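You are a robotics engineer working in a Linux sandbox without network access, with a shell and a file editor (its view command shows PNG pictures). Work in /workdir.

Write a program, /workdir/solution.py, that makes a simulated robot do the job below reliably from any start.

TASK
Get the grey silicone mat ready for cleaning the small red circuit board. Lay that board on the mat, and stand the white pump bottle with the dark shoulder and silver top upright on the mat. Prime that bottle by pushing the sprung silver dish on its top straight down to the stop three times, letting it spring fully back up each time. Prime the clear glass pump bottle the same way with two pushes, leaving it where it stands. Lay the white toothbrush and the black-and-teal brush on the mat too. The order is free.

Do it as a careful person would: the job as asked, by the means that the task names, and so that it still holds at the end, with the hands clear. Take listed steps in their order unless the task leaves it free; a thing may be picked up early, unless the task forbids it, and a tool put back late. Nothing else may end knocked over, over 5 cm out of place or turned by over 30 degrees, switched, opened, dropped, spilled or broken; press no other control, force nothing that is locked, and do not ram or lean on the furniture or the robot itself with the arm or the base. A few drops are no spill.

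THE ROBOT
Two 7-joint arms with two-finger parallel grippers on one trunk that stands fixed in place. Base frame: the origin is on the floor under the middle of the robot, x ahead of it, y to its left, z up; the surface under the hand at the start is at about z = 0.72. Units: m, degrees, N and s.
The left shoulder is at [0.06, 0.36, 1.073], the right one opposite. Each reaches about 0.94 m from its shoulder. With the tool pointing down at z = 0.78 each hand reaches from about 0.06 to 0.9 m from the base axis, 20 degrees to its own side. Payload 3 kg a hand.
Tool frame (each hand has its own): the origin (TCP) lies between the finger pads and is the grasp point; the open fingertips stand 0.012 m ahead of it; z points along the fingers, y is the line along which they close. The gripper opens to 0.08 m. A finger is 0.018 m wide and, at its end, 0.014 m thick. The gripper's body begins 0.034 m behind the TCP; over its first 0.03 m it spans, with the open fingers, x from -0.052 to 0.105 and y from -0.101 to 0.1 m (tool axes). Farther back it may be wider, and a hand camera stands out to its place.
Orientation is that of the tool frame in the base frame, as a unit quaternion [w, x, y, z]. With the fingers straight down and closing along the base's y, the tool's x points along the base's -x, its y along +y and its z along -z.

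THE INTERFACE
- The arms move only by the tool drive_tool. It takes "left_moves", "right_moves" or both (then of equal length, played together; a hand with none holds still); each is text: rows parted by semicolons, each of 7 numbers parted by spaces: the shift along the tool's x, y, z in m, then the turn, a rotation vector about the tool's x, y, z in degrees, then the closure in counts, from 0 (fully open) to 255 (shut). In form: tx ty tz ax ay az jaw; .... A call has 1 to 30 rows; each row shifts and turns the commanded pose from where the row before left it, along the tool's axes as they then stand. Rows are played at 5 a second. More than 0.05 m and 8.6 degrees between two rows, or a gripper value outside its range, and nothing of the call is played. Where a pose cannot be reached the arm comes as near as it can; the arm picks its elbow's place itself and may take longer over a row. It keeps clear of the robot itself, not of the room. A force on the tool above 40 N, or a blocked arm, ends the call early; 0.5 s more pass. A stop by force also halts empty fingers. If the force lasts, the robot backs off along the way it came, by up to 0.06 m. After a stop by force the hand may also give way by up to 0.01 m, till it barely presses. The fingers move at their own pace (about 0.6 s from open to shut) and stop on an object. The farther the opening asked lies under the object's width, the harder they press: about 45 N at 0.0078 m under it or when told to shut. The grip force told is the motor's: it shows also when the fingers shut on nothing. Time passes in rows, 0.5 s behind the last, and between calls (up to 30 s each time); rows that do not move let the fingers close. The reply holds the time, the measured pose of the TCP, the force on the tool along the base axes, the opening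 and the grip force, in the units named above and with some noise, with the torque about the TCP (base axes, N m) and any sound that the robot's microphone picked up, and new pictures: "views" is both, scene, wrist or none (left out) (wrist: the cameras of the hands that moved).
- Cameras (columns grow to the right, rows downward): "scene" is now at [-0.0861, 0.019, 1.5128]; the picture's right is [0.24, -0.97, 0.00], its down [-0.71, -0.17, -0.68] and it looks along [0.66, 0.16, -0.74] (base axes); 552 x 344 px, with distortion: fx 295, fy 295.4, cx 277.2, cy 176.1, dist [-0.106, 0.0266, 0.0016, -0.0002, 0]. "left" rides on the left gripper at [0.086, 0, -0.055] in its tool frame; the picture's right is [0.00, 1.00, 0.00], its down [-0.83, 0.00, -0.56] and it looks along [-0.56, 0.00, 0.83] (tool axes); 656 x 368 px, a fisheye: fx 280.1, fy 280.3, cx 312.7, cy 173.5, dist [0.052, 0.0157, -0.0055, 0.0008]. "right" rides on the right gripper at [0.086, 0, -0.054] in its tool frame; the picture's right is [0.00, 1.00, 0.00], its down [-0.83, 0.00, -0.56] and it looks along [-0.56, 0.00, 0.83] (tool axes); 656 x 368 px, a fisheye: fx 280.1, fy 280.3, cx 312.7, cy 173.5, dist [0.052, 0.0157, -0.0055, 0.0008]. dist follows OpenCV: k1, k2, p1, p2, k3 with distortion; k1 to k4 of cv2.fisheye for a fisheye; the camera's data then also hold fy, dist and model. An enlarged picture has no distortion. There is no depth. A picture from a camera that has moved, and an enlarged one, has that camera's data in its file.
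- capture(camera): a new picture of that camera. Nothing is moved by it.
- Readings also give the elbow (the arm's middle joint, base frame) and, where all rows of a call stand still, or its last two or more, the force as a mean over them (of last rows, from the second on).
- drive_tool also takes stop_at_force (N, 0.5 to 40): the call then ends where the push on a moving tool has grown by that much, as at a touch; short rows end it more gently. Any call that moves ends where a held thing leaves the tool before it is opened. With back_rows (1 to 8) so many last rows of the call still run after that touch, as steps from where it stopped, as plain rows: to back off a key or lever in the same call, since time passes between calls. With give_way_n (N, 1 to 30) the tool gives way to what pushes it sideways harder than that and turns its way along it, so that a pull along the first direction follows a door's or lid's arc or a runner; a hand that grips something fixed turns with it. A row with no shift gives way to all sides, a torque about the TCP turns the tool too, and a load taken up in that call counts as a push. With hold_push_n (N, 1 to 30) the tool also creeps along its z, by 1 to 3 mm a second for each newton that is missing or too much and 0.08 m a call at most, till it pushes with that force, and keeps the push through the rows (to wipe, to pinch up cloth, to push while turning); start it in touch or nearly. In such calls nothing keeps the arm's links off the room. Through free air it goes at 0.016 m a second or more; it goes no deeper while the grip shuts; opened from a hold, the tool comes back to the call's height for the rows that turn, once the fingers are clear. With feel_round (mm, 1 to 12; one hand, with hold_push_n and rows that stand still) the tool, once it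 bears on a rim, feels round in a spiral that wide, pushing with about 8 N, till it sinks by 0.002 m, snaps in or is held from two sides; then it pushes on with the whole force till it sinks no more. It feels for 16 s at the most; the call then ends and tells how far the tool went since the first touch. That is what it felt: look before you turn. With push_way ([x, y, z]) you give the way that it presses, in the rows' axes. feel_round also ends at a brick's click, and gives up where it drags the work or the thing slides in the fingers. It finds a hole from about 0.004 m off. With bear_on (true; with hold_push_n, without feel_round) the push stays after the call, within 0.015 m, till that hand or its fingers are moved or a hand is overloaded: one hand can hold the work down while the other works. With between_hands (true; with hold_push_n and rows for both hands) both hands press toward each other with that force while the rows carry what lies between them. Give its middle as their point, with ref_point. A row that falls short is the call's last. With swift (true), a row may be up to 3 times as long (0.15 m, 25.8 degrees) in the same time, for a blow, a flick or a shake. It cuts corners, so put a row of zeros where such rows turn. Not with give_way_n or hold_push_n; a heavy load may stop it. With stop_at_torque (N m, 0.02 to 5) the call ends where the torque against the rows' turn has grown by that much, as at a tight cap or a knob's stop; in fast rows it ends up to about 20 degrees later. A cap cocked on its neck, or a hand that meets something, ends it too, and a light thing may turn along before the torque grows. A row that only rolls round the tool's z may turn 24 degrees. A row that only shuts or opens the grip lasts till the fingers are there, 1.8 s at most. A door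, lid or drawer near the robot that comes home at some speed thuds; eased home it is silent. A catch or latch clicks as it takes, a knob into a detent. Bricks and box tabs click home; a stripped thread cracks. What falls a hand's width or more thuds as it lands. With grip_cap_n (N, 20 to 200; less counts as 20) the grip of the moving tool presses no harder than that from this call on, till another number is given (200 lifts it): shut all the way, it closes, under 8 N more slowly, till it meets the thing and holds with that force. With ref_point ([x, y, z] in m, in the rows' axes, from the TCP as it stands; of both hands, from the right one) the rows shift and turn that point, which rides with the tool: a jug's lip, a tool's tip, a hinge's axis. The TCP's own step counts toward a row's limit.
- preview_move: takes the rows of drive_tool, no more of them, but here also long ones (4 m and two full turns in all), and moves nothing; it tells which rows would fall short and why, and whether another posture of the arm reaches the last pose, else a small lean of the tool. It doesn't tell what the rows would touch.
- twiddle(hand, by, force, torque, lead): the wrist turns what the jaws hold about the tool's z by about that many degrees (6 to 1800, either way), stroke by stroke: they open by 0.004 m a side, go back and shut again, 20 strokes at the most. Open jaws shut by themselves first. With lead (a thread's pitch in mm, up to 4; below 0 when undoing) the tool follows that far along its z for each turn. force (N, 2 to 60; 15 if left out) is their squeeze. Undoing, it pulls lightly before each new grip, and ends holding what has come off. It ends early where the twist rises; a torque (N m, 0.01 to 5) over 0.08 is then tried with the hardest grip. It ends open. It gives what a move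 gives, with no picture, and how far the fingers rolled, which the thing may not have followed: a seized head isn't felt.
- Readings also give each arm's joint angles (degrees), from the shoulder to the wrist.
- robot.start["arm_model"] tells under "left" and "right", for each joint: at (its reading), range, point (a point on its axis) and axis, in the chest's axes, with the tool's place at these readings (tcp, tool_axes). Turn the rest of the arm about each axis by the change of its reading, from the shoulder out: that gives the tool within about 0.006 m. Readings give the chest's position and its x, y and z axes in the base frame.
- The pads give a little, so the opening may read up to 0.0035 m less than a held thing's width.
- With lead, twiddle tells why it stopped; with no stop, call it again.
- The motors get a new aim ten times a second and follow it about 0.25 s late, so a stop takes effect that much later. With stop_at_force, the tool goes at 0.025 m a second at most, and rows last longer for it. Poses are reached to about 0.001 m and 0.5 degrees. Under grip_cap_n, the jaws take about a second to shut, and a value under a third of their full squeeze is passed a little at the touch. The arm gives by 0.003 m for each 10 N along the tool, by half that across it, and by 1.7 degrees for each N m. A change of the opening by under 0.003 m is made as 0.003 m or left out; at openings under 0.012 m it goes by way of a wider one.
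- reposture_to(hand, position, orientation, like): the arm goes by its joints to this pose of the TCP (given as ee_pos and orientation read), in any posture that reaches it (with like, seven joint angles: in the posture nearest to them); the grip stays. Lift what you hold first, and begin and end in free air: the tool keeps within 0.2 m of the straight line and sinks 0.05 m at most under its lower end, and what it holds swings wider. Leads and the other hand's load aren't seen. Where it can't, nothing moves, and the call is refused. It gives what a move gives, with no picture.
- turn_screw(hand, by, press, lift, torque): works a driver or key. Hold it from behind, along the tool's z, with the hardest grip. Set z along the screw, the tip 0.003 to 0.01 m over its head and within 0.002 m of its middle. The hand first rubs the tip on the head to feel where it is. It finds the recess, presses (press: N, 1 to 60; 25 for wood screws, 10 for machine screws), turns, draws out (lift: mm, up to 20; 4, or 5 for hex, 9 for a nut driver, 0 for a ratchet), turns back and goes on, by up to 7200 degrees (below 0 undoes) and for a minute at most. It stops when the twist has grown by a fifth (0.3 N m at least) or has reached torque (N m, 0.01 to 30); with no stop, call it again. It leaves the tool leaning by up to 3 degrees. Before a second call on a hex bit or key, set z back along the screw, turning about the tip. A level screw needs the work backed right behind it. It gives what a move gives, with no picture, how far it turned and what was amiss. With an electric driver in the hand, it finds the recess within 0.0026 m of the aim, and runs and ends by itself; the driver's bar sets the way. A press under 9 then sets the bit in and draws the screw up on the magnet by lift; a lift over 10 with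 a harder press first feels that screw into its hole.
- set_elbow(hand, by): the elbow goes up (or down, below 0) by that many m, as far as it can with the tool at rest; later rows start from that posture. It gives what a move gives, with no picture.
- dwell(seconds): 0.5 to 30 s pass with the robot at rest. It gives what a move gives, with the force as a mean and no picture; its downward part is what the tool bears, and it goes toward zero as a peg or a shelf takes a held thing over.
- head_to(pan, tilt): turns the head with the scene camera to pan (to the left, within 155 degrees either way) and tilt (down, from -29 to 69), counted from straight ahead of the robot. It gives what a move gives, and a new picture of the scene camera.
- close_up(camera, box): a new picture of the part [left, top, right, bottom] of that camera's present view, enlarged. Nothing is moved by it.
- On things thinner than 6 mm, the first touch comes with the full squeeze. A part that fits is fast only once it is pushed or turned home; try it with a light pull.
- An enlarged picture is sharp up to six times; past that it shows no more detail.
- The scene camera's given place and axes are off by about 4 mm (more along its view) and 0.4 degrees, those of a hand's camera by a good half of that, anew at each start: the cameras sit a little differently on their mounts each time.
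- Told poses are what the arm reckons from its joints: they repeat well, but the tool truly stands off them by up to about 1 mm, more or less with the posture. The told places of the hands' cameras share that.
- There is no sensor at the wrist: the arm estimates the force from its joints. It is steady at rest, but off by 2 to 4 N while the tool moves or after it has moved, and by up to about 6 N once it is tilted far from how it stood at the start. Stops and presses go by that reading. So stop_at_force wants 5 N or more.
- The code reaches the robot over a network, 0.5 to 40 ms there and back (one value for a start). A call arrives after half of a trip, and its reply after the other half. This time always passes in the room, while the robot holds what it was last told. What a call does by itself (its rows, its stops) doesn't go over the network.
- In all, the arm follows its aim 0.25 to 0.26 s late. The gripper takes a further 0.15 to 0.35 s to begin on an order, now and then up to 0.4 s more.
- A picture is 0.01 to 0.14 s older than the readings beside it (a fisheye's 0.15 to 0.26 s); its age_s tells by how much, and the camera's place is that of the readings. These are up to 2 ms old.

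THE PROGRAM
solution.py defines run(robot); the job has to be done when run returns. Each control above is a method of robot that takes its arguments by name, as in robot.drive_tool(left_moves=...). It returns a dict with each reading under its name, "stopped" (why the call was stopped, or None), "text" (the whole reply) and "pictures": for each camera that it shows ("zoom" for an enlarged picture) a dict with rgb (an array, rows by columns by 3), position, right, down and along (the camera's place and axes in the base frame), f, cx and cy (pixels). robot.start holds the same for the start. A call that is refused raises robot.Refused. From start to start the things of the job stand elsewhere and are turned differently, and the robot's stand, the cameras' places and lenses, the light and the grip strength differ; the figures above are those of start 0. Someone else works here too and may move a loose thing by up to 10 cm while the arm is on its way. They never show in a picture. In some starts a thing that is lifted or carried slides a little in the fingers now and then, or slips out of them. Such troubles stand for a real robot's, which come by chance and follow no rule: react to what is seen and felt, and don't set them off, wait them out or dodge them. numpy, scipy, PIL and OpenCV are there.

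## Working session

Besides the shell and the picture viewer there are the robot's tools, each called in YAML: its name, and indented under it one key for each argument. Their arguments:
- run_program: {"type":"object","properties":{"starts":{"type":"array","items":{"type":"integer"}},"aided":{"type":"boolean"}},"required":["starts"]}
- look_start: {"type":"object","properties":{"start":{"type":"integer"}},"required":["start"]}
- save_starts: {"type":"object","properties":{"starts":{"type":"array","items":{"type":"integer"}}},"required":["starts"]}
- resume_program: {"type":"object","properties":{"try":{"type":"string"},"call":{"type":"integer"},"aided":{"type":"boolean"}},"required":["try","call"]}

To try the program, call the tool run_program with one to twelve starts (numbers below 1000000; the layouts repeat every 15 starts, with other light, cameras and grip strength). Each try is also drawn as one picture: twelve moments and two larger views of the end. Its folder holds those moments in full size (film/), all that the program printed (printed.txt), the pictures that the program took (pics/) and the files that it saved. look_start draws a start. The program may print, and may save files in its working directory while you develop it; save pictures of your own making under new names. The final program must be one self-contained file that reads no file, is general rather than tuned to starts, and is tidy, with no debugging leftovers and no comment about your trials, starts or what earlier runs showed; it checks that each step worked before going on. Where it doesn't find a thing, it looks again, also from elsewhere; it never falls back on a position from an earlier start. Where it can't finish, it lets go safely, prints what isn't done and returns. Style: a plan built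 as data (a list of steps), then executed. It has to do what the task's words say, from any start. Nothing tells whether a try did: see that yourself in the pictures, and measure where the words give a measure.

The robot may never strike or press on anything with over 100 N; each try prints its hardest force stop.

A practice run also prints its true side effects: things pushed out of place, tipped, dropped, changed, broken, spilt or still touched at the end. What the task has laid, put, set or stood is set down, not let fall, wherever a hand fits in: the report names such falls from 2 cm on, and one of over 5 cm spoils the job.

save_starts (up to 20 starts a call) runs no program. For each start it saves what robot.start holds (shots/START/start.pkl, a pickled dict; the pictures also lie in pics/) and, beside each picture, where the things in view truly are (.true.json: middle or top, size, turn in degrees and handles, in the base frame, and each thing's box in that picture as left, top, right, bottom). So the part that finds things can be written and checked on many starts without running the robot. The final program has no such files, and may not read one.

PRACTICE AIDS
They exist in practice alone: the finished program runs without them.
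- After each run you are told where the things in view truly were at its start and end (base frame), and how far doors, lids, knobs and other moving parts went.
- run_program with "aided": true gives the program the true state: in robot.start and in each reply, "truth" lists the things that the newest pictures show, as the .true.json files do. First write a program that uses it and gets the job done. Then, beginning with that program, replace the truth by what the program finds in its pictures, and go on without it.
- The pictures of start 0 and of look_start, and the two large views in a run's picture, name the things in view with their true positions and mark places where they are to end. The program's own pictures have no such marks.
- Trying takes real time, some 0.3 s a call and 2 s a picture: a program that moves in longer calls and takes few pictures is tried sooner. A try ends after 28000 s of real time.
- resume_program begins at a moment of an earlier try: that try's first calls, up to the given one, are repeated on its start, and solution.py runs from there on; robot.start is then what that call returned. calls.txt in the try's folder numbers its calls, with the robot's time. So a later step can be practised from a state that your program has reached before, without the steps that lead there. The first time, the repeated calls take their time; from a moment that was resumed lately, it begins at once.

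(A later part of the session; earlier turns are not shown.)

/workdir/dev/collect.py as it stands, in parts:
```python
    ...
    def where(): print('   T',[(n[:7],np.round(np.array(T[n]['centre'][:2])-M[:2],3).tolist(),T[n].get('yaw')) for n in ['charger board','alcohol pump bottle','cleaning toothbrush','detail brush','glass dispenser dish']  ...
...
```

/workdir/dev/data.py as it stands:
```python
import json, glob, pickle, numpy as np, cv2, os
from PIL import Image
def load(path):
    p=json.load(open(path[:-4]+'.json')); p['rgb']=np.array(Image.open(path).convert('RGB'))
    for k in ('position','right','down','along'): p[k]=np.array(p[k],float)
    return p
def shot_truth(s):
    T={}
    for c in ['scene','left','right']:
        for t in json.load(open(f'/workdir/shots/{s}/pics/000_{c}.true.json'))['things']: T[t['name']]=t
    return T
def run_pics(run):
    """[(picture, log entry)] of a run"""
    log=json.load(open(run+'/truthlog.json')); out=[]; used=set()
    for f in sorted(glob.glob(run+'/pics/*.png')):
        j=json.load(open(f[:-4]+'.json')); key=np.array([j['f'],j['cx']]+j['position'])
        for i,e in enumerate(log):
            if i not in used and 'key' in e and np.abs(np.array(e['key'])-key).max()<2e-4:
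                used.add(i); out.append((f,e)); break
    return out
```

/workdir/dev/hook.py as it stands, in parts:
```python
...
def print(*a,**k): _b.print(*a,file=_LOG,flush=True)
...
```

View /tmp/a.png

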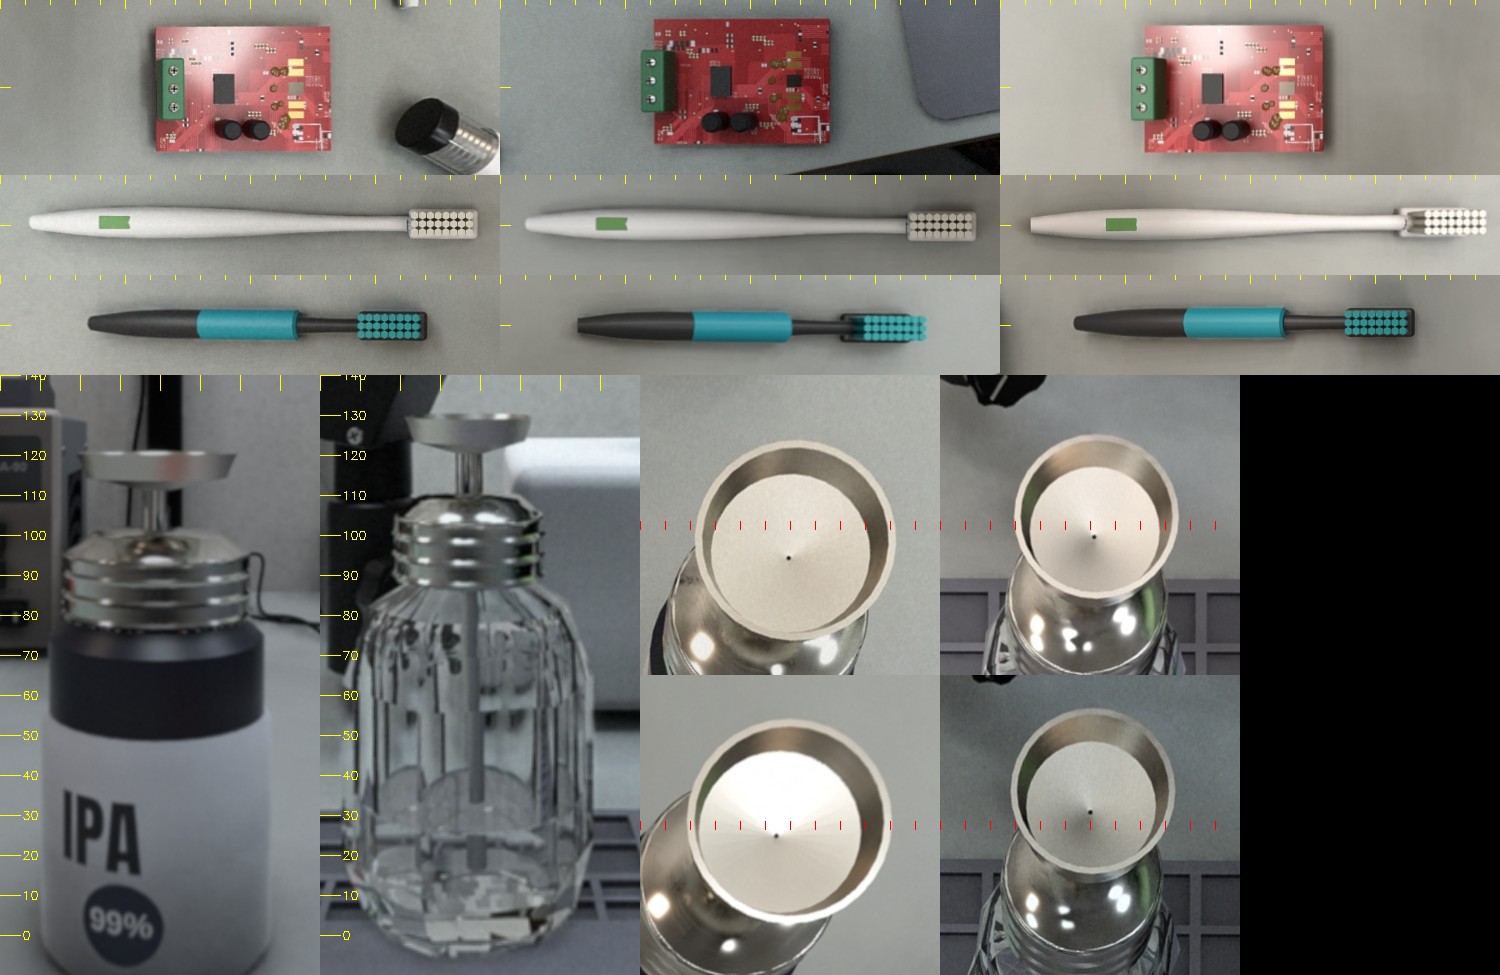

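```bash
cd /workdir; cat > dev/p1_things.py <<'EOF'
"""Get the silicone mat ready for cleaning the red circuit board.

A hand camera surveys the bench, and the things are found by their known shapes and
colours. From that a plan is built as a list of steps (Prime, Put) and then executed.
Every step looks again from close by before it touches anything and checks its result.
If a step fails, or something is no longer where the plan took it to be, a new plan is
built for what is left.

Units are metres, degrees and newtons. A place is (x, y, yaw) in the base frame; a tool
pose is (x, y, z, yaw, tilt), where yaw and tilt 0 point the fingers straight down with
the camera on the robot's side, and a tilt swings the fingers away from the camera.
"""
from dataclasses import dataclass

import cv2
import numpy as np
from scipy.spatial.transform import Rotation

# ------------------------------------------------------------------ the bench and the things

TABLE_Z = 0.72
MAT_HALF = (0.204, 0.35)
MAT_THICKNESS = 0.003
TABLE_FRONT = -0.215                        # the table's edge, from the middle of the mat
WORK_AREA = ((-0.23, 0.24), (0.0, 1.0))     # x and y ranges, from the middle of the mat

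# The bench's tall equipment, from the middle of the mat: two ends (x, y, height) and a radius.
EQUIPMENT = (
    ((0.285, 0.325, 0.19), (0.12, -0.045, 0.29), 0.024),    # microscope boom
    ((0.02, -0.06, 0.30), (0.12, 0.0, 0.29), 0.04),         # its head arm
    ((-0.135, -0.11, 0.54), (0.02, -0.09, 0.46), 0.07),     # microscope
    ((0.03, 0.03, 0.10), (0.30, 0.055, 0.19), 0.04),        # fume hose
    ((0.21, 0.68, 0.14), (0.24, 0.65, 0.30), 0.03),         # hot air hose
    ((0.24, 0.65, 0.30), (0.45, 0.65, 0.50), 0.03),
    ((0.37, 0.66, 0.20), (0.37, 0.90, 0.20), 0.08),         # hot air station, power supply
    ((0.275, 0.54, 0.04), (0.50, 0.54, 0.04), 0.03),        # socket strip
    ((0.07, 0.83, 0.065), (0.07, 0.95, 0.065), 0.03),       # box of wipes
    ((0.12, 0.83, 0.065), (0.12, 0.95, 0.065), 0.035),
)

GREY, SHADOW, WHITE, DARK = (128, 128, 128), (112, 112, 112), (185, 182, 180), (50, 50, 52)
RED, GREEN, LIME, TEAL = (150, 56, 62), (52, 92, 70), (92, 128, 74), (44, 128, 146)


@dataclass(frozen=True, eq=False)
class Flat:
    """A thing that lies on the bench."""
    name: str
    size: tuple         # length, width, height
    parts: tuple        # seen from above, in mm: colour, middle y, outline as (x, width) pairs
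    holds: tuple        # ways to hold it: place along it, turn of the jaws, width, cost
    sure: float         # the match from which it counts as found


@dataclass(frozen=True, eq=False)
class Bottle:
    """An upright pump bottle; its height is that of the dish's rim."""
    name: str
    size: tuple
    rims: tuple         # visible edges, in mm: height, radius, half the arc towards the viewer
    walls: tuple        # upright outlines, in mm: lower height, upper height, radius
    dark_band: tuple    # in mm: (height, radius) on a dark band and on the light wall under it
    holds: tuple
    sure: float


BOARD = Flat(
    "red circuit board", (0.07, 0.05, 0.016),
    parts=((RED, 0, ((-35, 50), (35, 50))),
           (GREEN, 0, ((-34, 24), (-25, 24))),
           (DARK, 0, ((-13, 12), (-5, 12))),
           (DARK, -17, ((-11, 8), (9, 8)))),
    holds=((0.0, 0, 0.05, 0), (0.012, 0, 0.05, 1), (-0.012, 0, 0.05, 1),
           (0.021, 0, 0.05, 3), (-0.021, 0, 0.05, 3), (0.0, 90, 0.07, 8)),
    sure=0.6)
TOOTHBRUSH = Flat(
    "white toothbrush", (0.178, 0.013, 0.014),
    parts=((SHADOW, 0, ((-91, 9), (-45, 19), (30, 11), (60, 12), (64, 17), (91, 17))),
           (WHITE, 0, ((-89, 4), (-65, 10), (-45, 12), (-10, 9), (30, 5), (61, 5), (63, 10),
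                       (89, 10))),
           (LIME, 0, ((-61, 5), (-48, 5)))),
    holds=((-0.012, 0, 0.011, 0), (-0.026, 0, 0.012, 1), (0.004, 0, 0.009, 1),
           (-0.042, 0, 0.012, 3), (0.022, 0, 0.007, 5)),
    sure=0.6)
BRUSH = Flat(
    "black-and-teal brush", (0.135, 0.013, 0.014),
    parts=((DARK, 0, ((-67, 5), (-48, 10), (-22, 12), (17, 12), (18, 6), (39, 6), (40, 11),
                      (67, 11))),
           (TEAL, 0, ((-22, 12), (17, 12))),
           (TEAL, 0, ((43, 8), (65, 8)))),
    holds=((-0.004, 0, 0.012, 0), (0.007, 0, 0.012, 1), (-0.018, 0, 0.012, 1),
           (-0.034, 0, 0.011, 3)),
    sure=0.6)
WHITE_BOTTLE = Bottle(
    "white pump bottle", (0.057, 0.057, 0.118),
    rims=((118, 19.5, 180), (113, 16, 180), (95, 23, 90), (80, 23, 75), (57, 27, 75),
          (1, 28, 75)),
    walls=((5, 55, 28.5), (58, 76, 26.5), (81, 94, 23)),
    dark_band=((68, 26.5), (45, 28.5)),
    holds=((0.0, 0, 0.046, 0),),
    sure=0.4)
GLASS_BOTTLE = Bottle(
    "glass pump bottle", (0.062, 0.062, 0.122),
    rims=((122, 15.5, 180), (117, 12.7, 180), (99, 18.5, 90), (85, 18.5, 75), (2, 28, 60)),
    walls=((8, 70, 30), (85, 98, 18.5)),
    dark_band=(),
    holds=(),
    sure=0.4)
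THINGS = (BOARD, TOOTHBRUSH, BRUSH, WHITE_BOTTLE, GLASS_BOTTLE)

# ------------------------------------------------------------------ geometry


def turned(yaw, x, y):
    """(x, y) turned by yaw, stacked on the last axis; the arguments broadcast."""
    c, s = np.cos(np.radians(yaw)), np.sin(np.radians(yaw))
    return np.stack(np.broadcast_arrays(c * x - s * y, s * x + c * y), -1)


def from_frame(place, x, y):
    return place[:2] + turned(place[2], x, y)


def into_frame(place, xy):
    return turned(-place[2], xy[..., 0] - place[0], xy[..., 1] - place[1])


def at_height(xy, z):
    return np.concatenate([xy, np.broadcast_to(z, xy.shape[:-1])[..., None]], -1)


def steps(half, step):
    """Evenly spaced values from -half to half."""
    n = int(round(half / step))
    return np.arange(-n, n + 1) * step


def pairs(xs, ys):
    return np.stack(np.meshgrid(xs, ys, indexing="ij"), -1).reshape(-1, 2)


def wrapped(angle):
    return (angle + 180) % 360 - 180


def inside_mat(mat, xy):
    """How far points lie inside the mat's outline; below 0 outside."""
    return np.min(MAT_HALF - np.abs(into_frame(mat, xy)), -1)


def floor_z(mat, xy):
    return TABLE_Z + MAT_THICKNESS * (inside_mat(mat, xy) > 0)


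class Grid:
    """A raster on the bench round a place: columns run along its x, rows along its y."""

    def __init__(self, place, half, cell):
        self.place, self.cell = np.asarray(place, float), cell
        self.xs, self.ys = steps(half[0], cell), steps(half[1], cell)
        self.shape = (len(self.ys), len(self.xs))

    def points(self):
        return from_frame(self.place, self.xs[None, :], self.ys[:, None])

    def index(self, xy):
        """The fractional (column, row) of points."""
        return (into_frame(self.place, xy) - (self.xs[0], self.ys[0])) / self.cell

    def sample(self, raster, xy):
        """The raster's values at points; those beyond it take the value at its border."""
        index = np.rint(self.index(xy)).astype(np.int32)
        return raster[np.clip(index[..., 1], 0, self.shape[0] - 1),
                      np.clip(index[..., 0], 0, self.shape[1] - 1)]

    def hull(self, xy):
        """The mask of the points' convex hull."""
        mask = np.zeros(self.shape, np.uint8)
        cv2.fillConvexPoly(mask, cv2.convexHull(np.rint(self.index(xy)).astype(np.int32)), 1)
        return mask > 0

    def disc(self, radius):
        size = 2 * int(round(radius / self.cell)) + 1
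        return cv2.getStructuringElement(cv2.MORPH_ELLIPSE, (size, size))


def work_grid(mat, cell, border=0.0):
    middle, span = np.mean(WORK_AREA, 1), np.ptp(WORK_AREA, axis=1)
    return Grid((*from_frame(mat, *middle), mat[2]), span / 2 + border, cell)


def footprint(thing, step=0.006):
    """Points that cover a thing, in its own frame."""
    length, width = thing.size[:2]
    points = pairs(np.linspace(-length / 2, length / 2, int(length / step) + 2),
                   np.linspace(-width / 2, width / 2, int(width / step) + 2))
    if isinstance(thing, Bottle):
        points *= np.minimum(1, width / 2 / np.maximum(np.hypot(*points.T), 1e-9))[:, None]
    return points


EOF
cat > dev/p2_vision.py <<'EOF'
# ------------------------------------------------------------------ vision


def project(picture, points):
    """The pixels of points in a picture, and whether the picture shows them."""
    axes = np.array([picture["right"], picture["down"], picture["along"]], np.float32)
    x, y, z = np.moveaxis((points - picture["position"]).astype(np.float32) @ axes.T, -1, 0)
    model, k = picture.get("model"), picture.get("dist")
    shown = z > 0.4 * np.hypot(x, y)
    u, v = x / np.maximum(z, 1e-3), y / np.maximum(z, 1e-3)
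    if model == "fisheye":
        r = np.maximum(np.hypot(u, v), 1e-6)
        angle = np.arctan(r)
        scale = angle * np.polyval([*k[::-1], 1], angle ** 2) / r
        u, v = u * scale, v * scale
    elif model == "radial":
        r2 = u * u + v * v
        shown &= r2 < 3
        scale = np.polyval([k[4], k[1], k[0], 1], r2)
        u, v = (u * scale + 2 * k[2] * u * v + k[3] * (r2 + 2 * u * u),
                v * scale + 2 * k[3] * u * v + k[2] * (r2 + 2 * v * v))
    column = picture["cx"] + picture["f"] * u
    row = picture["cy"] + picture.get("fy", picture["f"]) * v
    height, width = picture["rgb"].shape[:2]
    shown &= (column >= 0) & (column <= width - 1) & (row >= 0) & (row <= height - 1)
    return np.stack([column, row], -1).astype(np.float32), shown


def pixel_size(picture, xy):
    """About how much of the bench one pixel covers at a point."""
    ray = np.array([xy[0], xy[1], TABLE_Z]) - picture["position"]
    return max(ray @ picture["along"], 0.05) / picture["f"]


def shades(rgb):
    """Lightness, red against green and blue against yellow, all as logarithms."""
    r, g, b = np.moveaxis(np.log(np.asarray(rgb, np.float32) + 10), -1, 0)
    return np.stack([(r + g + b) / 3, r - g, b - (r + g) / 2], -1)


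def top_view(pictures, grid, z):
    """Pictures taken from one spot, joined as the level z looks from above, and what is seen."""
    points = at_height(grid.points(), z)
    total, weight = np.zeros((*grid.shape, 3), np.float32), np.zeros(grid.shape, np.float32)
    for picture in pictures:
        pixels, shown = project(picture, points)
        if not shown.any():
            continue
        blur = max(0.4 * grid.cell / pixel_size(picture, grid.place), 0.4)
        smooth = cv2.GaussianBlur(picture["rgb"].astype(np.float32), (0, 0), blur)
        view = shades(cv2.remap(smooth, pixels, None, cv2.INTER_LINEAR))
        shared = shown & (weight > 0)
        if shared.any():        # each picture has its own exposure
            view += np.median(total[shared] / weight[shared, None] - view[shared], 0)
        to_border = np.minimum(pixels, np.array(smooth.shape[1::-1]) - pixels).min(-1)
        share = np.where(shown, to_border + 1, 0).astype(np.float32)
        total += view * share[..., None]
        weight += share
    seen = weight > 0
    view = total / np.maximum(weight, 1e-6)[..., None]
    if seen.any():
        view[~seen] = np.median(view[seen], 0)
    return view, seen


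def contrast(view, seen, grid, span):
    """How a top view differs from its background, the median over about that span."""
    middle, gain = np.median(view, (0, 1)), np.float32([50, 150, 150])
    coded = np.clip((view - middle) * gain + 128.5, 0, 255).astype(np.uint8)
    background = cv2.medianBlur(coded, 2 * int(span / grid.cell / 2) + 1).astype(np.float32)
    difference = np.clip(view - middle - (background - 128) / gain, -1.2, 1.2)
    return difference * seen[..., None]


def mat_fit(pictures, grid, places, gap):
    """How well the mat's edges show at places: a darker, bluer inside against the table."""
    along_x, along_y = np.linspace(-0.18, 0.18, 16), np.linspace(0.05, 0.33, 10)
    edge = np.concatenate([pairs(along_x, [MAT_HALF[1]]), pairs([MAT_HALF[0]], along_y),
                           pairs([-MAT_HALF[0]], along_y)])
    outward = np.repeat([(0, 1), (1, 0), (-1, 0)], (16, 10, 10), 0)
    view, seen = top_view(pictures, grid, TABLE_Z + MAT_THICKNESS / 2)
    view[~seen] = np.nan

    def shade(offset):
        spots = edge + outward * offset
        return grid.sample(view, places[:, None, :2] + turned(places[:, 2:], *spots.T))

    step = shade(-gap) - shade(gap)
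    fit = np.exp(-0.5 * (((step - (-0.36, 0.02, 0.11)) / (0.17, 0.06, 0.06)) ** 2).sum(-1))
    if gap > -TABLE_FRONT - MAT_HALF[0]:     # in front, such a gap reaches over the table's edge
        fit[:, -10:] = np.clip(step[:, -10:, 0], 0, 1) * fit[:, :16].mean(1, keepdims=True)
    return np.nan_to_num(fit).mean(1)


def best_mat(views, guess, half, step, yaws, gap):
    """The best place for the mat near a guess, and its fit in the view that shows it best."""
    grid = Grid(guess, np.add(half, 0.45), min(step, gap / 2))
    shifts = pairs(steps(half[0], step), steps(half[1], step))
    places = guess + np.concatenate([at_height(shifts, yaw) for yaw in yaws])
    fits = np.array([mat_fit(pictures, grid, places, gap) for pictures in views])
    total = fits.sum(0)
    near_best = (total > 0.95 * total.max()) & (
        np.hypot(*(places - places[total.argmax()])[:, :2].T) < 0.02)
    if not near_best.any():
        return guess, 0.0
    return places[near_best].mean(0), fits[:, total.argmax()].max()


def find_mat(pictures):
    """The mat's place from wide pictures taken from anywhere, or None."""
    views = [[picture] for picture in pictures]
    place, _ = best_mat(views, np.array([0.6, -0.35, 0]), (0.35, 0.55), 0.012, steps(12, 4), 0.018)
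    place, fit = best_mat(views, place, (0.024, 0.024), 0.003, steps(4, 1), 0.006)
    return place if fit > 0.2 else None


def refine_mat(pictures, guess):
    place, fit = best_mat([pictures], guess, (0.018, 0.018), 0.0015, steps(3, 0.5), 0.004)
    return place if fit > 0.2 else guess


def flat_pattern(thing, cell):
    """A flat thing with a strip of bench round it, as contrast of zero mean and unit length."""
    grid = Grid((0, 0, 0), np.add(thing.size[:2], 0.014) / 2, cell)
    fine = 5
    canvas = np.full((grid.shape[0] * fine, grid.shape[1] * fine, 3), GREY, np.uint8)
    for colour, y, outline in thing.parts:
        corners = ([(x, y + width / 2) for x, width in outline]
                   + [(x, y - width / 2) for x, width in outline[::-1]])
        index = (grid.index(np.array(corners) / 1000) + 0.5) * fine - 0.5
        cv2.fillPoly(canvas, [np.rint(index).astype(np.int32)], colour)
    small = cv2.resize(canvas, grid.shape[::-1], interpolation=cv2.INTER_AREA)
    pattern = cv2.GaussianBlur(shades(small), (0, 0), 0.6)
    pattern -= pattern.mean((0, 1))
    return pattern / np.linalg.norm(pattern)


def match_flat(thing, pictures, area, yaws):
    """For each yaw and its opposite, the best (match, place) of a flat thing in an area."""
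    reach = thing.size[0] / 2 + 0.03
    grid = Grid(area.place, (area.xs[-1] + reach, area.ys[-1] + reach), area.cell)
    image = contrast(*top_view(pictures, grid, TABLE_Z + 0.007), grid, 0.11)
    pattern = flat_pattern(thing, grid.cell)
    rows, columns = pattern.shape[:2]
    corners = from_frame(area.place, *pairs(area.xs[[0, -1]], area.ys[[0, -1]]).T)
    found = []
    for yaw in yaws:
        frame = np.array([*area.place[:2], yaw])
        middles = Grid(frame, np.abs(into_frame(frame, corners)).max(0), grid.cell)
        window = Grid(frame, (middles.xs[-1] + columns // 2 * grid.cell,
                              middles.ys[-1] + rows // 2 * grid.cell), grid.cell)
        patch = cv2.remap(image, grid.index(window.points()).astype(np.float32), None,
                          cv2.INTER_LINEAR)
        spread = cv2.blur(patch * patch, (columns, rows)) - cv2.blur(patch, (columns, rows)) ** 2
        spread = spread.sum(-1)[rows // 2:-(rows // 2), columns // 2:-(columns // 2)]
        norm = np.sqrt((spread + 0.04 ** 2) * rows * columns)       # faint patterns don't count
        points = middles.points()
        allowed = (np.abs(into_frame(area.place, points)) <= (area.xs[-1], area.ys[-1])).all(-1)
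        for turn, drawn in ((0, pattern), (180, pattern[::-1, ::-1].copy())):
            match = cv2.matchTemplate(patch, drawn, cv2.TM_CCORR) / norm * allowed
            best = np.unravel_index(match.argmax(), match.shape)
            found.append((match[best], np.array([*points[best], wrapped(yaw + turn)])))
    return found


def edge_field(picture, blur):
    """The direction of the picture's edges as a doubled angle, weighted by their clarity."""
    light = cv2.GaussianBlur(shades(picture["rgb"])[..., 0], (0, 0), max(blur / 2, 0.7))
    gy, gx = np.gradient(light * max(blur, 1.4))
    tensor = cv2.GaussianBlur(np.stack([gx * gx - gy * gy, 2 * gx * gy, gx * gx + gy * gy], -1),
                              (0, 0), max(blur * 0.7, 0.7))
    return tensor[..., :2] / (tensor[..., 2:] + 0.05 ** 2), light


def bottle_fit(thing, picture, mat, spots, blur):
    """How well a bottle's outline and tones show in a picture if it stands at those spots."""
    marks = [(h, r, a) for h, r, arc in thing.rims for a in np.arange(7.5 - arc, arc, 15)]
    marks += [(h, r, a) for low, high, r in thing.walls
              for h in np.arange(low, high, 9) for a in (-84, 84)]
    field, light = edge_field(picture, blur / pixel_size(picture, spots.mean(0)))
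    towards = picture["position"][:2] - spots
    facing = np.degrees(np.arctan2(towards[:, 1], towards[:, 0]))[:, None]
    floor = floor_z(mat, spots)[:, None]

    def pixels(height, radius, angle):
        xy = spots[:, None] + turned(facing + angle, radius / 1000, 0)
        return project(picture, at_height(xy, floor + height / 1000))

    height, radius, angle = np.array(marks).T
    here, shown = pixels(height, radius, angle)
    tx, ty = np.moveaxis(pixels(height, radius, angle + 2)[0] - here, -1, 0)
    edges = cv2.remap(field, here, None, cv2.INTER_LINEAR)
    along = (edges[..., 0] * (ty * ty - tx * tx) - edges[..., 1] * 2 * tx * ty)
    fit = (shown * along / (tx * tx + ty * ty + 1e-12)).mean(1)
    if thing.dark_band:
        dark, bright = (cv2.remap(light, pixels(h, r, steps(60, 15))[0], None, cv2.INTER_LINEAR)
                        for h, r in thing.dark_band)
        fit *= 0.6 + 0.4 * np.clip((bright - dark) / 0.5, 0, 1).mean(1)
    return fit


def match_bottle(thing, pictures, mat, area):
    """The local peaks, as (match, place), of a bottle's fit over an area."""
    points = area.points()
    match = np.zeros(area.shape, np.float32)
    for picture in pictures:
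        shown = project(picture, at_height(points, TABLE_Z + thing.size[2]))[1]
        if shown.any():
            parts = np.array_split(points[shown], shown.sum() // 8000 + 1)
            fit = [bottle_fit(thing, picture, mat, spots, 0.6 * area.cell) for spots in parts]
            match[shown] = np.maximum(match[shown], np.concatenate(fit))
    peaks = (match >= cv2.dilate(match, area.disc(0.012))) & (match > 0)
    return list(zip(match[peaks], at_height(points[peaks], 0.0)))


def strongest(found, count):
    """The best few of (match, place) that lie apart."""
    kept = []
    for match, place in sorted(found, key=lambda entry: -entry[0]):
        if len(kept) < count and all(np.hypot(*(place - p)[:2]) > 0.02 for _, p in kept):
            kept.append((match, place))
    return kept


def locate(thing, pictures, mat, area, yaws=range(0, 180, 5)):
    """The best (match, place) of a thing in an area: a coarse search, then fine ones."""
    found = [(0.0, None)]
    if isinstance(thing, Bottle):
        for _, guess in strongest(match_bottle(thing, pictures, mat, area), 5):
            found += match_bottle(thing, pictures, mat, Grid(guess, (0.005, 0.005), 0.001))
    else:
        for _, guess in strongest(match_flat(thing, pictures, area, yaws), 4):
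            found += match_flat(thing, pictures, Grid(guess, (0.012, 0.005), 0.001),
                                guess[2] + steps(4, 1))
    return max(found, key=lambda entry: entry[0])


EOF
cat > dev/test_vis.py <<'EOF'
import sys,time; sys.path.insert(0,'/workdir/dev')
from data import *
exec(open('/workdir/dev/p1_things.py').read()+open('/workdir/dev/p2_vision.py').read())
NAMES={BOARD:'charger board',TOOTHBRUSH:'cleaning toothbrush',BRUSH:'detail brush',WHITE_BOTTLE:'alcohol pump bottle',GLASS_BOTTLE:'glass dispenser dish'}
def err(th,place,e):
    t=e['things'][NAMES[th]]
    if place is None: return 'none'
    d=(place[:2]-t['centre'][:2])*1000
    return '%4.0f %4.0f'%tuple(d)+(' %4.0f'%wrapped(place[2]-t['yaw']) if isinstance(th,Flat) else '')
EOF
cat > /tmp/t1.py <<'EOF'
exec(open('/workdir/dev/test_vis.py').read())
for s in range(15):
    T=shot_truth(s); M=np.array([*T['silicone work mat']['centre'][:2],0])
    P=[load(f'/workdir/shots/{s}/pics/000_{c}.png') for c in ['scene','left','right']]
    t=time.time(); views=[[p] for p in P]
    a,f0=best_mat(views,np.array([0.6,-0.35,0]),(0.35,0.55),0.012,steps(12,4),0.018)
    m,f=best_mat(views,a,(0.024,0.024),0.003,steps(4,1),0.006)
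    g=Grid(M,(0.5,0.5),0.003); st=[]
    for p in P:
        v,seen=top_view([p],g,0.7215); v[~seen]=np.nan
        xs=np.linspace(-0.18,0.18,16); st.append(np.round(np.nanmedian(g.sample(v,from_frame(M,xs,0.335))-g.sample(v,from_frame(M,xs,0.365)),0),2))
    print(s,np.round((a-M)*[1000,1000,1],1),round(f0,2),np.round((m-M)*[1000,1000,1],1),round(f,2),*st,round(time.time()-t,1))
EOF
python3 /tmp/t1.py
```

```text
0 [-5.  2.  0.] 0.48 [-2.   2.  -0.3] 0.41 [-0.29  0.01  0.06] [-0.3   0.01  0.07] [-0.27  0.    0.07] 1.1
1 [-9. -2.  0.] 0.5 [-1.5 -0.5  0. ] 0.44 [-0.32  0.01  0.07] [-0.31  0.01  0.06] [-0.27  0.01  0.06] 1.0
2 [-13.   -6.   -1.3] 0.5 [ 3.5  0.  -0.3] 0.4 [-0.29  0.01  0.06] [-0.31  0.01  0.06] [-0.26 -0.01  0.07] 1.0
3 [-23.   -4.   -2.7] 0.54 [-8. -1. -1.] 0.48 [-0.33  0.01  0.07] [-0.33  0.02  0.07] [-0.34  0.02  0.06] 0.9
4 [-17.  -6.  -2.] 0.49 [-1.4 -2.4 -0.4] 0.37 [-0.38  0.02  0.06] [-0.32  0.01  0.06] [-0.23 -0.06  0.15] 1.0
5 [-9. -2.  0.] 0.4 [-1.   0.  -0.3] 0.43 [-0.31  0.02  0.07] [-0.29  0.01  0.06] [-0.23  0.01  0.06] 1.0
6 [-13.   0.  -2.] 0.5 [-0.5  1.  -0.7] 0.39 [-0.31  0.02  0.07] [-0.25 -0.01  0.08] [-0.24 -0.01  0.08] 1.0
7 [-21.   4.  -2.] 0.47 [-7.3  2.5 -0.6] 0.31 [-0.3   0.01  0.06] [-0.33  0.02  0.06] [-0.32  0.02  0.06] 0.9
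8 [-7. -4.  0.] 0.47 [-1.7 -2.1 -0.6] 0.43 [-0.37  0.02  0.06] [-0.34  0.01  0.06] [-0.31  0.02  0.06] 1.0
9 [-7.   0.  -1.3] 0.43 [ 3.  -3.  -0.7] 0.23 [-0.34  0.02  0.06] [-0.41  0.01  0.06] [-0.36  0.02  0.07] 0.9
10 [-15.  -8.   0.] 0.54 [ 0.  -3.5  0. ] 0.47 [-0.36  0.02  0.07] [-0.33  0.01  0.07] [-0.29  0.02  0.06] 1.0
11 [-7. -4.  0.] 0.46 [0. 0. 0.] 0.45 [-0.32  0.02  0.06] [-0.32  0.02  0.05] [-0.3   0.01  0.05] 1.0
12 [-23.   -4.   -2.7] 0.45 [-3.5  2.  -0.7] 0.4 [-0.36  0.02  0.07] [-0.37  0.02  0.07] [-0.36  0.02  0.06] 1.0
13 [-18.   1.  -2.] 0.47 [-0.   2.  -0.7] 0.36 [-0.3   0.01  0.06] [-0.29  0.01  0.06] [-0.3   0.02  0.05] 1.0
14 [-19.    0.   -1.3] 0.49 [0.8 3.  0.1] 0.42 [-0.3   0.02  0.06] [-0.32  0.01  0.06] [-0.31  0.01  0.06] 0.9
```

```bash
cd /workdir && ls -la . dev runs shots | head -100 && cat dev/p1_things.py
```

```text
.:
total 36
drwxr-xr-x  7 agent agent 4096 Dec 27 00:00 .
drwxr-xr-x 22 root  root  4096 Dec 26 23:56 ..
drwxr-xr-x  2 agent agent 4096 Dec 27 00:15 dev
drwxr-xr-x  2 agent agent 4096 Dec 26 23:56 pics
drwxr-xr-x 13 agent agent 4096 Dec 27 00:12 runs
drwxr-xr-x 17 agent agent 4096 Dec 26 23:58 shots
-rw-r--r--  1 agent agent 6726 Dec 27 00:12 solution.py
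drwxr-xr-x  3 agent agent 4096 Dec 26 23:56 start0

dev:
total 52
drwxr-xr-x 2 agent agent  4096 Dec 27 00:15 .
drwxr-xr-x 7 agent agent  4096 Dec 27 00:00 ..
-rw-r--r-- 1 agent agent  3074 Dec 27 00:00 base.py
-rw-r--r-- 1 agent agent  2659 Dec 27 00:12 collect.py
-rw-r--r-- 1 agent agent   914 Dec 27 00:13 data.py
-rw-r--r-- 1 agent agent   993 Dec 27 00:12 hook.py
-rw-r--r-- 1 agent agent   832 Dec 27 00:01 mont.py
-rw-r--r-- 1 agent agent  8036 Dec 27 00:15 p1_things.py
-rw-r--r-- 1 agent agent 11894 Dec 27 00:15 p2_vision.py
-rw-r--r-- 1 agent agent   541 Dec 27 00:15 test_vis.py

runs:
total 52
drwxr-xr-x 13 agent agent 4096 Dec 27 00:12 .
drwxr-xr-x  7 agent agent 4096 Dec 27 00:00 ..
drwxr-xr-x  4 agent agent 4096 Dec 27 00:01 002_start0
drwxr-xr-x  4 agent agent 4096 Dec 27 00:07 003_start0
drwxr-xr-x  4 agent agent 4096 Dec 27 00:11 004_start9
drwxr-xr-x  4 agent agent 4096 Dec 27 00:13 005_start1
drwxr-xr-x  4 agent agent 4096 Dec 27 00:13 005_start12
drwxr-xr-x  4 agent agent 4096 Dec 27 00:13 005_start13
drwxr-xr-x  4 agent agent 4096 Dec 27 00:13 005_start2
drwxr-xr-x  4 agent agent 4096 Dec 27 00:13 005_start4
drwxr-xr-x  4 agent agent 4096 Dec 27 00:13 005_start5
drwxr-xr-x  4 agent agent 4096 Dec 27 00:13 005_start6
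drwxr-xr-x  4 agent agent 4096 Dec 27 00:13 005_start8

shots:
total 68
drwxr-xr-x 17 agent agent 4096 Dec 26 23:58 .
drwxr-xr-x  7 agent agent 4096 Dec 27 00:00 ..
drwxr-xr-x  3 agent agent 4096 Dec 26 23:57 0
drwxr-xr-x  3 agent agent 4096 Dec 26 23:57 1
drwxr-xr-x  3 agent agent 4096 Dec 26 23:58 10
drwxr-xr-x  3 agent agent 4096 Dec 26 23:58 11
drwxr-xr-x  3 agent agent 4096 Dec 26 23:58 12
drwxr-xr-x  3 agent agent 4096 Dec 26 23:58 13
drwxr-xr-x  3 agent agent 4096 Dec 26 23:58 14
drwxr-xr-x  3 agent agent 4096 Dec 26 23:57 2
drwxr-xr-x  3 agent agent 4096 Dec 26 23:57 3
drwxr-xr-x  3 agent agent 4096 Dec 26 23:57 4
drwxr-xr-x  3 agent agent 4096 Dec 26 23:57 5
drwxr-xr-x  3 agent agent 4096 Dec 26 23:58 6
drwxr-xr-x  3 agent agent 4096 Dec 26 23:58 7
drwxr-xr-x  3 agent agent 4096 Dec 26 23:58 8
drwxr-xr-x  3 agent agent 4096 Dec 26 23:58 9
"""Get the silicone mat ready for cleaning the red circuit board.

A hand camera surveys the bench, and the things are found by their known shapes and
colours. From that a plan is built as a list of steps (Prime, Put) and then executed.
Every step looks again from close by before it touches anything and checks its result.
If a step fails, or something is no longer where the plan took it to be, a new plan is
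built for what is left.

Units are metres, degrees and newtons. A place is (x, y, yaw) in the base frame; a tool
pose is (x, y, z, yaw, tilt), where yaw and tilt 0 point the fingers straight down with
the camera on the robot's side, and a tilt swings the fingers away from the camera.
"""
from dataclasses import dataclass

import cv2
import numpy as np
from scipy.spatial.transform import Rotation

# ------------------------------------------------------------------ the bench and the things

TABLE_Z = 0.72
MAT_HALF = (0.204, 0.35)
MAT_THICKNESS = 0.003
TABLE_FRONT = -0.215                        # the table's edge, from the middle of the mat
WORK_AREA = ((-0.23, 0.24), (0.0, 1.0))     # x and y ranges, from the middle of the mat

# The bench's tall equipment, from the middle of the mat: two ends (x, y, height) and a radius.
EQUIPMENT = (
    ((0.285, 0.325, 0.19), (0.12, -0.045, 0.29), 0.024),    # microscope boom
    ((0.02, -0.06, 0.30), (0.12, 0.0, 0.29), 0.04),         # its head arm
    ((-0.135, -0.11, 0.54), (0.02, -0.09, 0.46), 0.07),     # microscope
    ((0.03, 0.03, 0.10), (0.30, 0.055, 0.19), 0.04),        # fume hose
    ((0.21, 0.68, 0.14), (0.24, 0.65, 0.30), 0.03),         # hot air hose
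    ((0.24, 0.65, 0.30), (0.45, 0.65, 0.50), 0.03),
    ((0.37, 0.66, 0.20), (0.37, 0.90, 0.20), 0.08),         # hot air station, power supply
    ((0.275, 0.54, 0.04), (0.50, 0.54, 0.04), 0.03),        # socket strip
    ((0.07, 0.83, 0.065), (0.07, 0.95, 0.065), 0.03),       # box of wipes
    ((0.12, 0.83, 0.065), (0.12, 0.95, 0.065), 0.035),
)

GREY, SHADOW, WHITE, DARK = (128, 128, 128), (112, 112, 112), (185, 182, 180), (50, 50, 52)
RED, GREEN, LIME, TEAL = (150, 56, 62), (52, 92, 70), (92, 128, 74), (44, 128, 146)


@dataclass(frozen=True, eq=False)
class Flat:
    """A thing that lies on the bench."""
    name: str
    size: tuple         # length, width, height
    parts: tuple        # seen from above, in mm: colour, middle y, outline as (x, width) pairs
    holds: tuple        # ways to hold it: place along it, turn of the jaws, width, cost
    sure: float         # the match from which it counts as found


@dataclass(frozen=True, eq=False)
class Bottle:
    """An upright pump bottle; its height is that of the dish's rim."""
    name: str
    size: tuple
    rims: tuple         # visible edges, in mm: height, radius, half the arc towards the viewer
    walls: tuple        # upright outlines, in mm: lower height, upper height, radius
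    dark_band: tuple    # in mm: (height, radius) on a dark band and on the light wall under it
    holds: tuple
    sure: float


BOARD = Flat(
    "red circuit board", (0.07, 0.05, 0.016),
    parts=((RED, 0, ((-35, 50), (35, 50))),
           (GREEN, 0, ((-34, 24), (-25, 24))),
           (DARK, 0, ((-13, 12), (-5, 12))),
           (DARK, -17, ((-11, 8), (9, 8)))),
    holds=((0.0, 0, 0.05, 0), (0.012, 0, 0.05, 1), (-0.012, 0, 0.05, 1),
           (0.021, 0, 0.05, 3), (-0.021, 0, 0.05, 3), (0.0, 90, 0.07, 8)),
    sure=0.6)
TOOTHBRUSH = Flat(
    "white toothbrush", (0.178, 0.013, 0.014),
    parts=((SHADOW, 0, ((-91, 9), (-45, 19), (30, 11), (60, 12), (64, 17), (91, 17))),
           (WHITE, 0, ((-89, 4), (-65, 10), (-45, 12), (-10, 9), (30, 5), (61, 5), (63, 10),
                       (89, 10))),
           (LIME, 0, ((-61, 5), (-48, 5)))),
    holds=((-0.012, 0, 0.011, 0), (-0.026, 0, 0.012, 1), (0.004, 0, 0.009, 1),
           (-0.042, 0, 0.012, 3), (0.022, 0, 0.007, 5)),
    sure=0.6)
BRUSH = Flat(
    "black-and-teal brush", (0.135, 0.013, 0.014),
    parts=((DARK, 0, ((-67, 5), (-48, 10), (-22, 12), (17, 12), (18, 6), (39, 6), (40, 11),
                      (67, 11))),
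           (TEAL, 0, ((-22, 12), (17, 12))),
           (TEAL, 0, ((43, 8), (65, 8)))),
    holds=((-0.004, 0, 0.012, 0), (0.007, 0, 0.012, 1), (-0.018, 0, 0.012, 1),
           (-0.034, 0, 0.011, 3)),
    sure=0.6)
WHITE_BOTTLE = Bottle(
    "white pump bottle", (0.057, 0.057, 0.118),
    rims=((118, 19.5, 180), (113, 16, 180), (95, 23, 90), (80, 23, 75), (57, 27, 75),
          (1, 28, 75)),
    walls=((5, 55, 28.5), (58, 76, 26.5), (81, 94, 23)),
    dark_band=((68, 26.5), (45, 28.5)),
    holds=((0.0, 0, 0.046, 0),),
    sure=0.4)
GLASS_BOTTLE = Bottle(
    "glass pump bottle", (0.062, 0.062, 0.122),
    rims=((122, 15.5, 180), (117, 12.7, 180), (99, 18.5, 90), (85, 18.5, 75), (2, 28, 60)),
    walls=((8, 70, 30), (85, 98, 18.5)),
    dark_band=(),
    holds=(),
    sure=0.4)
THINGS = (BOARD, TOOTHBRUSH, BRUSH, WHITE_BOTTLE, GLASS_BOTTLE)

# ------------------------------------------------------------------ geometry


def turned(yaw, x, y):
    """(x, y) turned by yaw, stacked on the last axis; the arguments broadcast."""
    c, s = np.cos(np.radians(yaw)), np.sin(np.radians(yaw))
    return np.stack(np.broadcast_arrays(c * x - s * y, s * x + c * y), -1)


def from_frame(place, x, y):
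    return place[:2] + turned(place[2], x, y)


def into_frame(place, xy):
    return turned(-place[2], xy[..., 0] - place[0], xy[..., 1] - place[1])


def at_height(xy, z):
    return np.concatenate([xy, np.broadcast_to(z, xy.shape[:-1])[..., None]], -1)


def steps(half, step):
    """Evenly spaced values from -half to half."""
    n = int(round(half / step))
    return np.arange(-n, n + 1) * step


def pairs(xs, ys):
    return np.stack(np.meshgrid(xs, ys, indexing="ij"), -1).reshape(-1, 2)


def wrapped(angle):
    return (angle + 180) % 360 - 180


def inside_mat(mat, xy):
    """How far points lie inside the mat's outline; below 0 outside."""
    return np.min(MAT_HALF - np.abs(into_frame(mat, xy)), -1)


def floor_z(mat, xy):
    return TABLE_Z + MAT_THICKNESS * (inside_mat(mat, xy) > 0)


class Grid:
    """A raster on the bench round a place: columns run along its x, rows along its y."""

    def __init__(self, place, half, cell):
        self.place, self.cell = np.asarray(place, float), cell
        self.xs, self.ys = steps(half[0], cell), steps(half[1], cell)
        self.shape = (len(self.ys), len(self.xs))

    def points(self):
        return from_frame(self.place, self.xs[None, :], self.ys[:, None])

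    def index(self, xy):
        """The fractional (column, row) of points."""
        return (into_frame(self.place, xy) - (self.xs[0], self.ys[0])) / self.cell

    def sample(self, raster, xy):
        """The raster's values at points; those beyond it take the value at its border."""
        index = np.rint(self.index(xy)).astype(np.int32)
        return raster[np.clip(index[..., 1], 0, self.shape[0] - 1),
                      np.clip(index[..., 0], 0, self.shape[1] - 1)]

    def hull(self, xy):
        """The mask of the points' convex hull."""
        mask = np.zeros(self.shape, np.uint8)
        cv2.fillConvexPoly(mask, cv2.convexHull(np.rint(self.index(xy)).astype(np.int32)), 1)
        return mask > 0

    def disc(self, radius):
        size = 2 * int(round(radius / self.cell)) + 1
        return cv2.getStructuringElement(cv2.MORPH_ELLIPSE, (size, size))


def work_grid(mat, cell, border=0.0):
    middle, span = np.mean(WORK_AREA, 1), np.ptp(WORK_AREA, axis=1)
    return Grid((*from_frame(mat, *middle), mat[2]), span / 2 + border, cell)


def footprint(thing, step=0.006):
    """Points that cover a thing, in its own frame."""
    length, width = thing.size[:2]
    points = pairs(np.linspace(-length / 2, length / 2, int(length / step) + 2),
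                   np.linspace(-width / 2, width / 2, int(width / step) + 2))
    if isinstance(thing, Bottle):
        points *= np.minimum(1, width / 2 / np.maximum(np.hypot(*points.T), 1e-9))[:, None]
    return points
```

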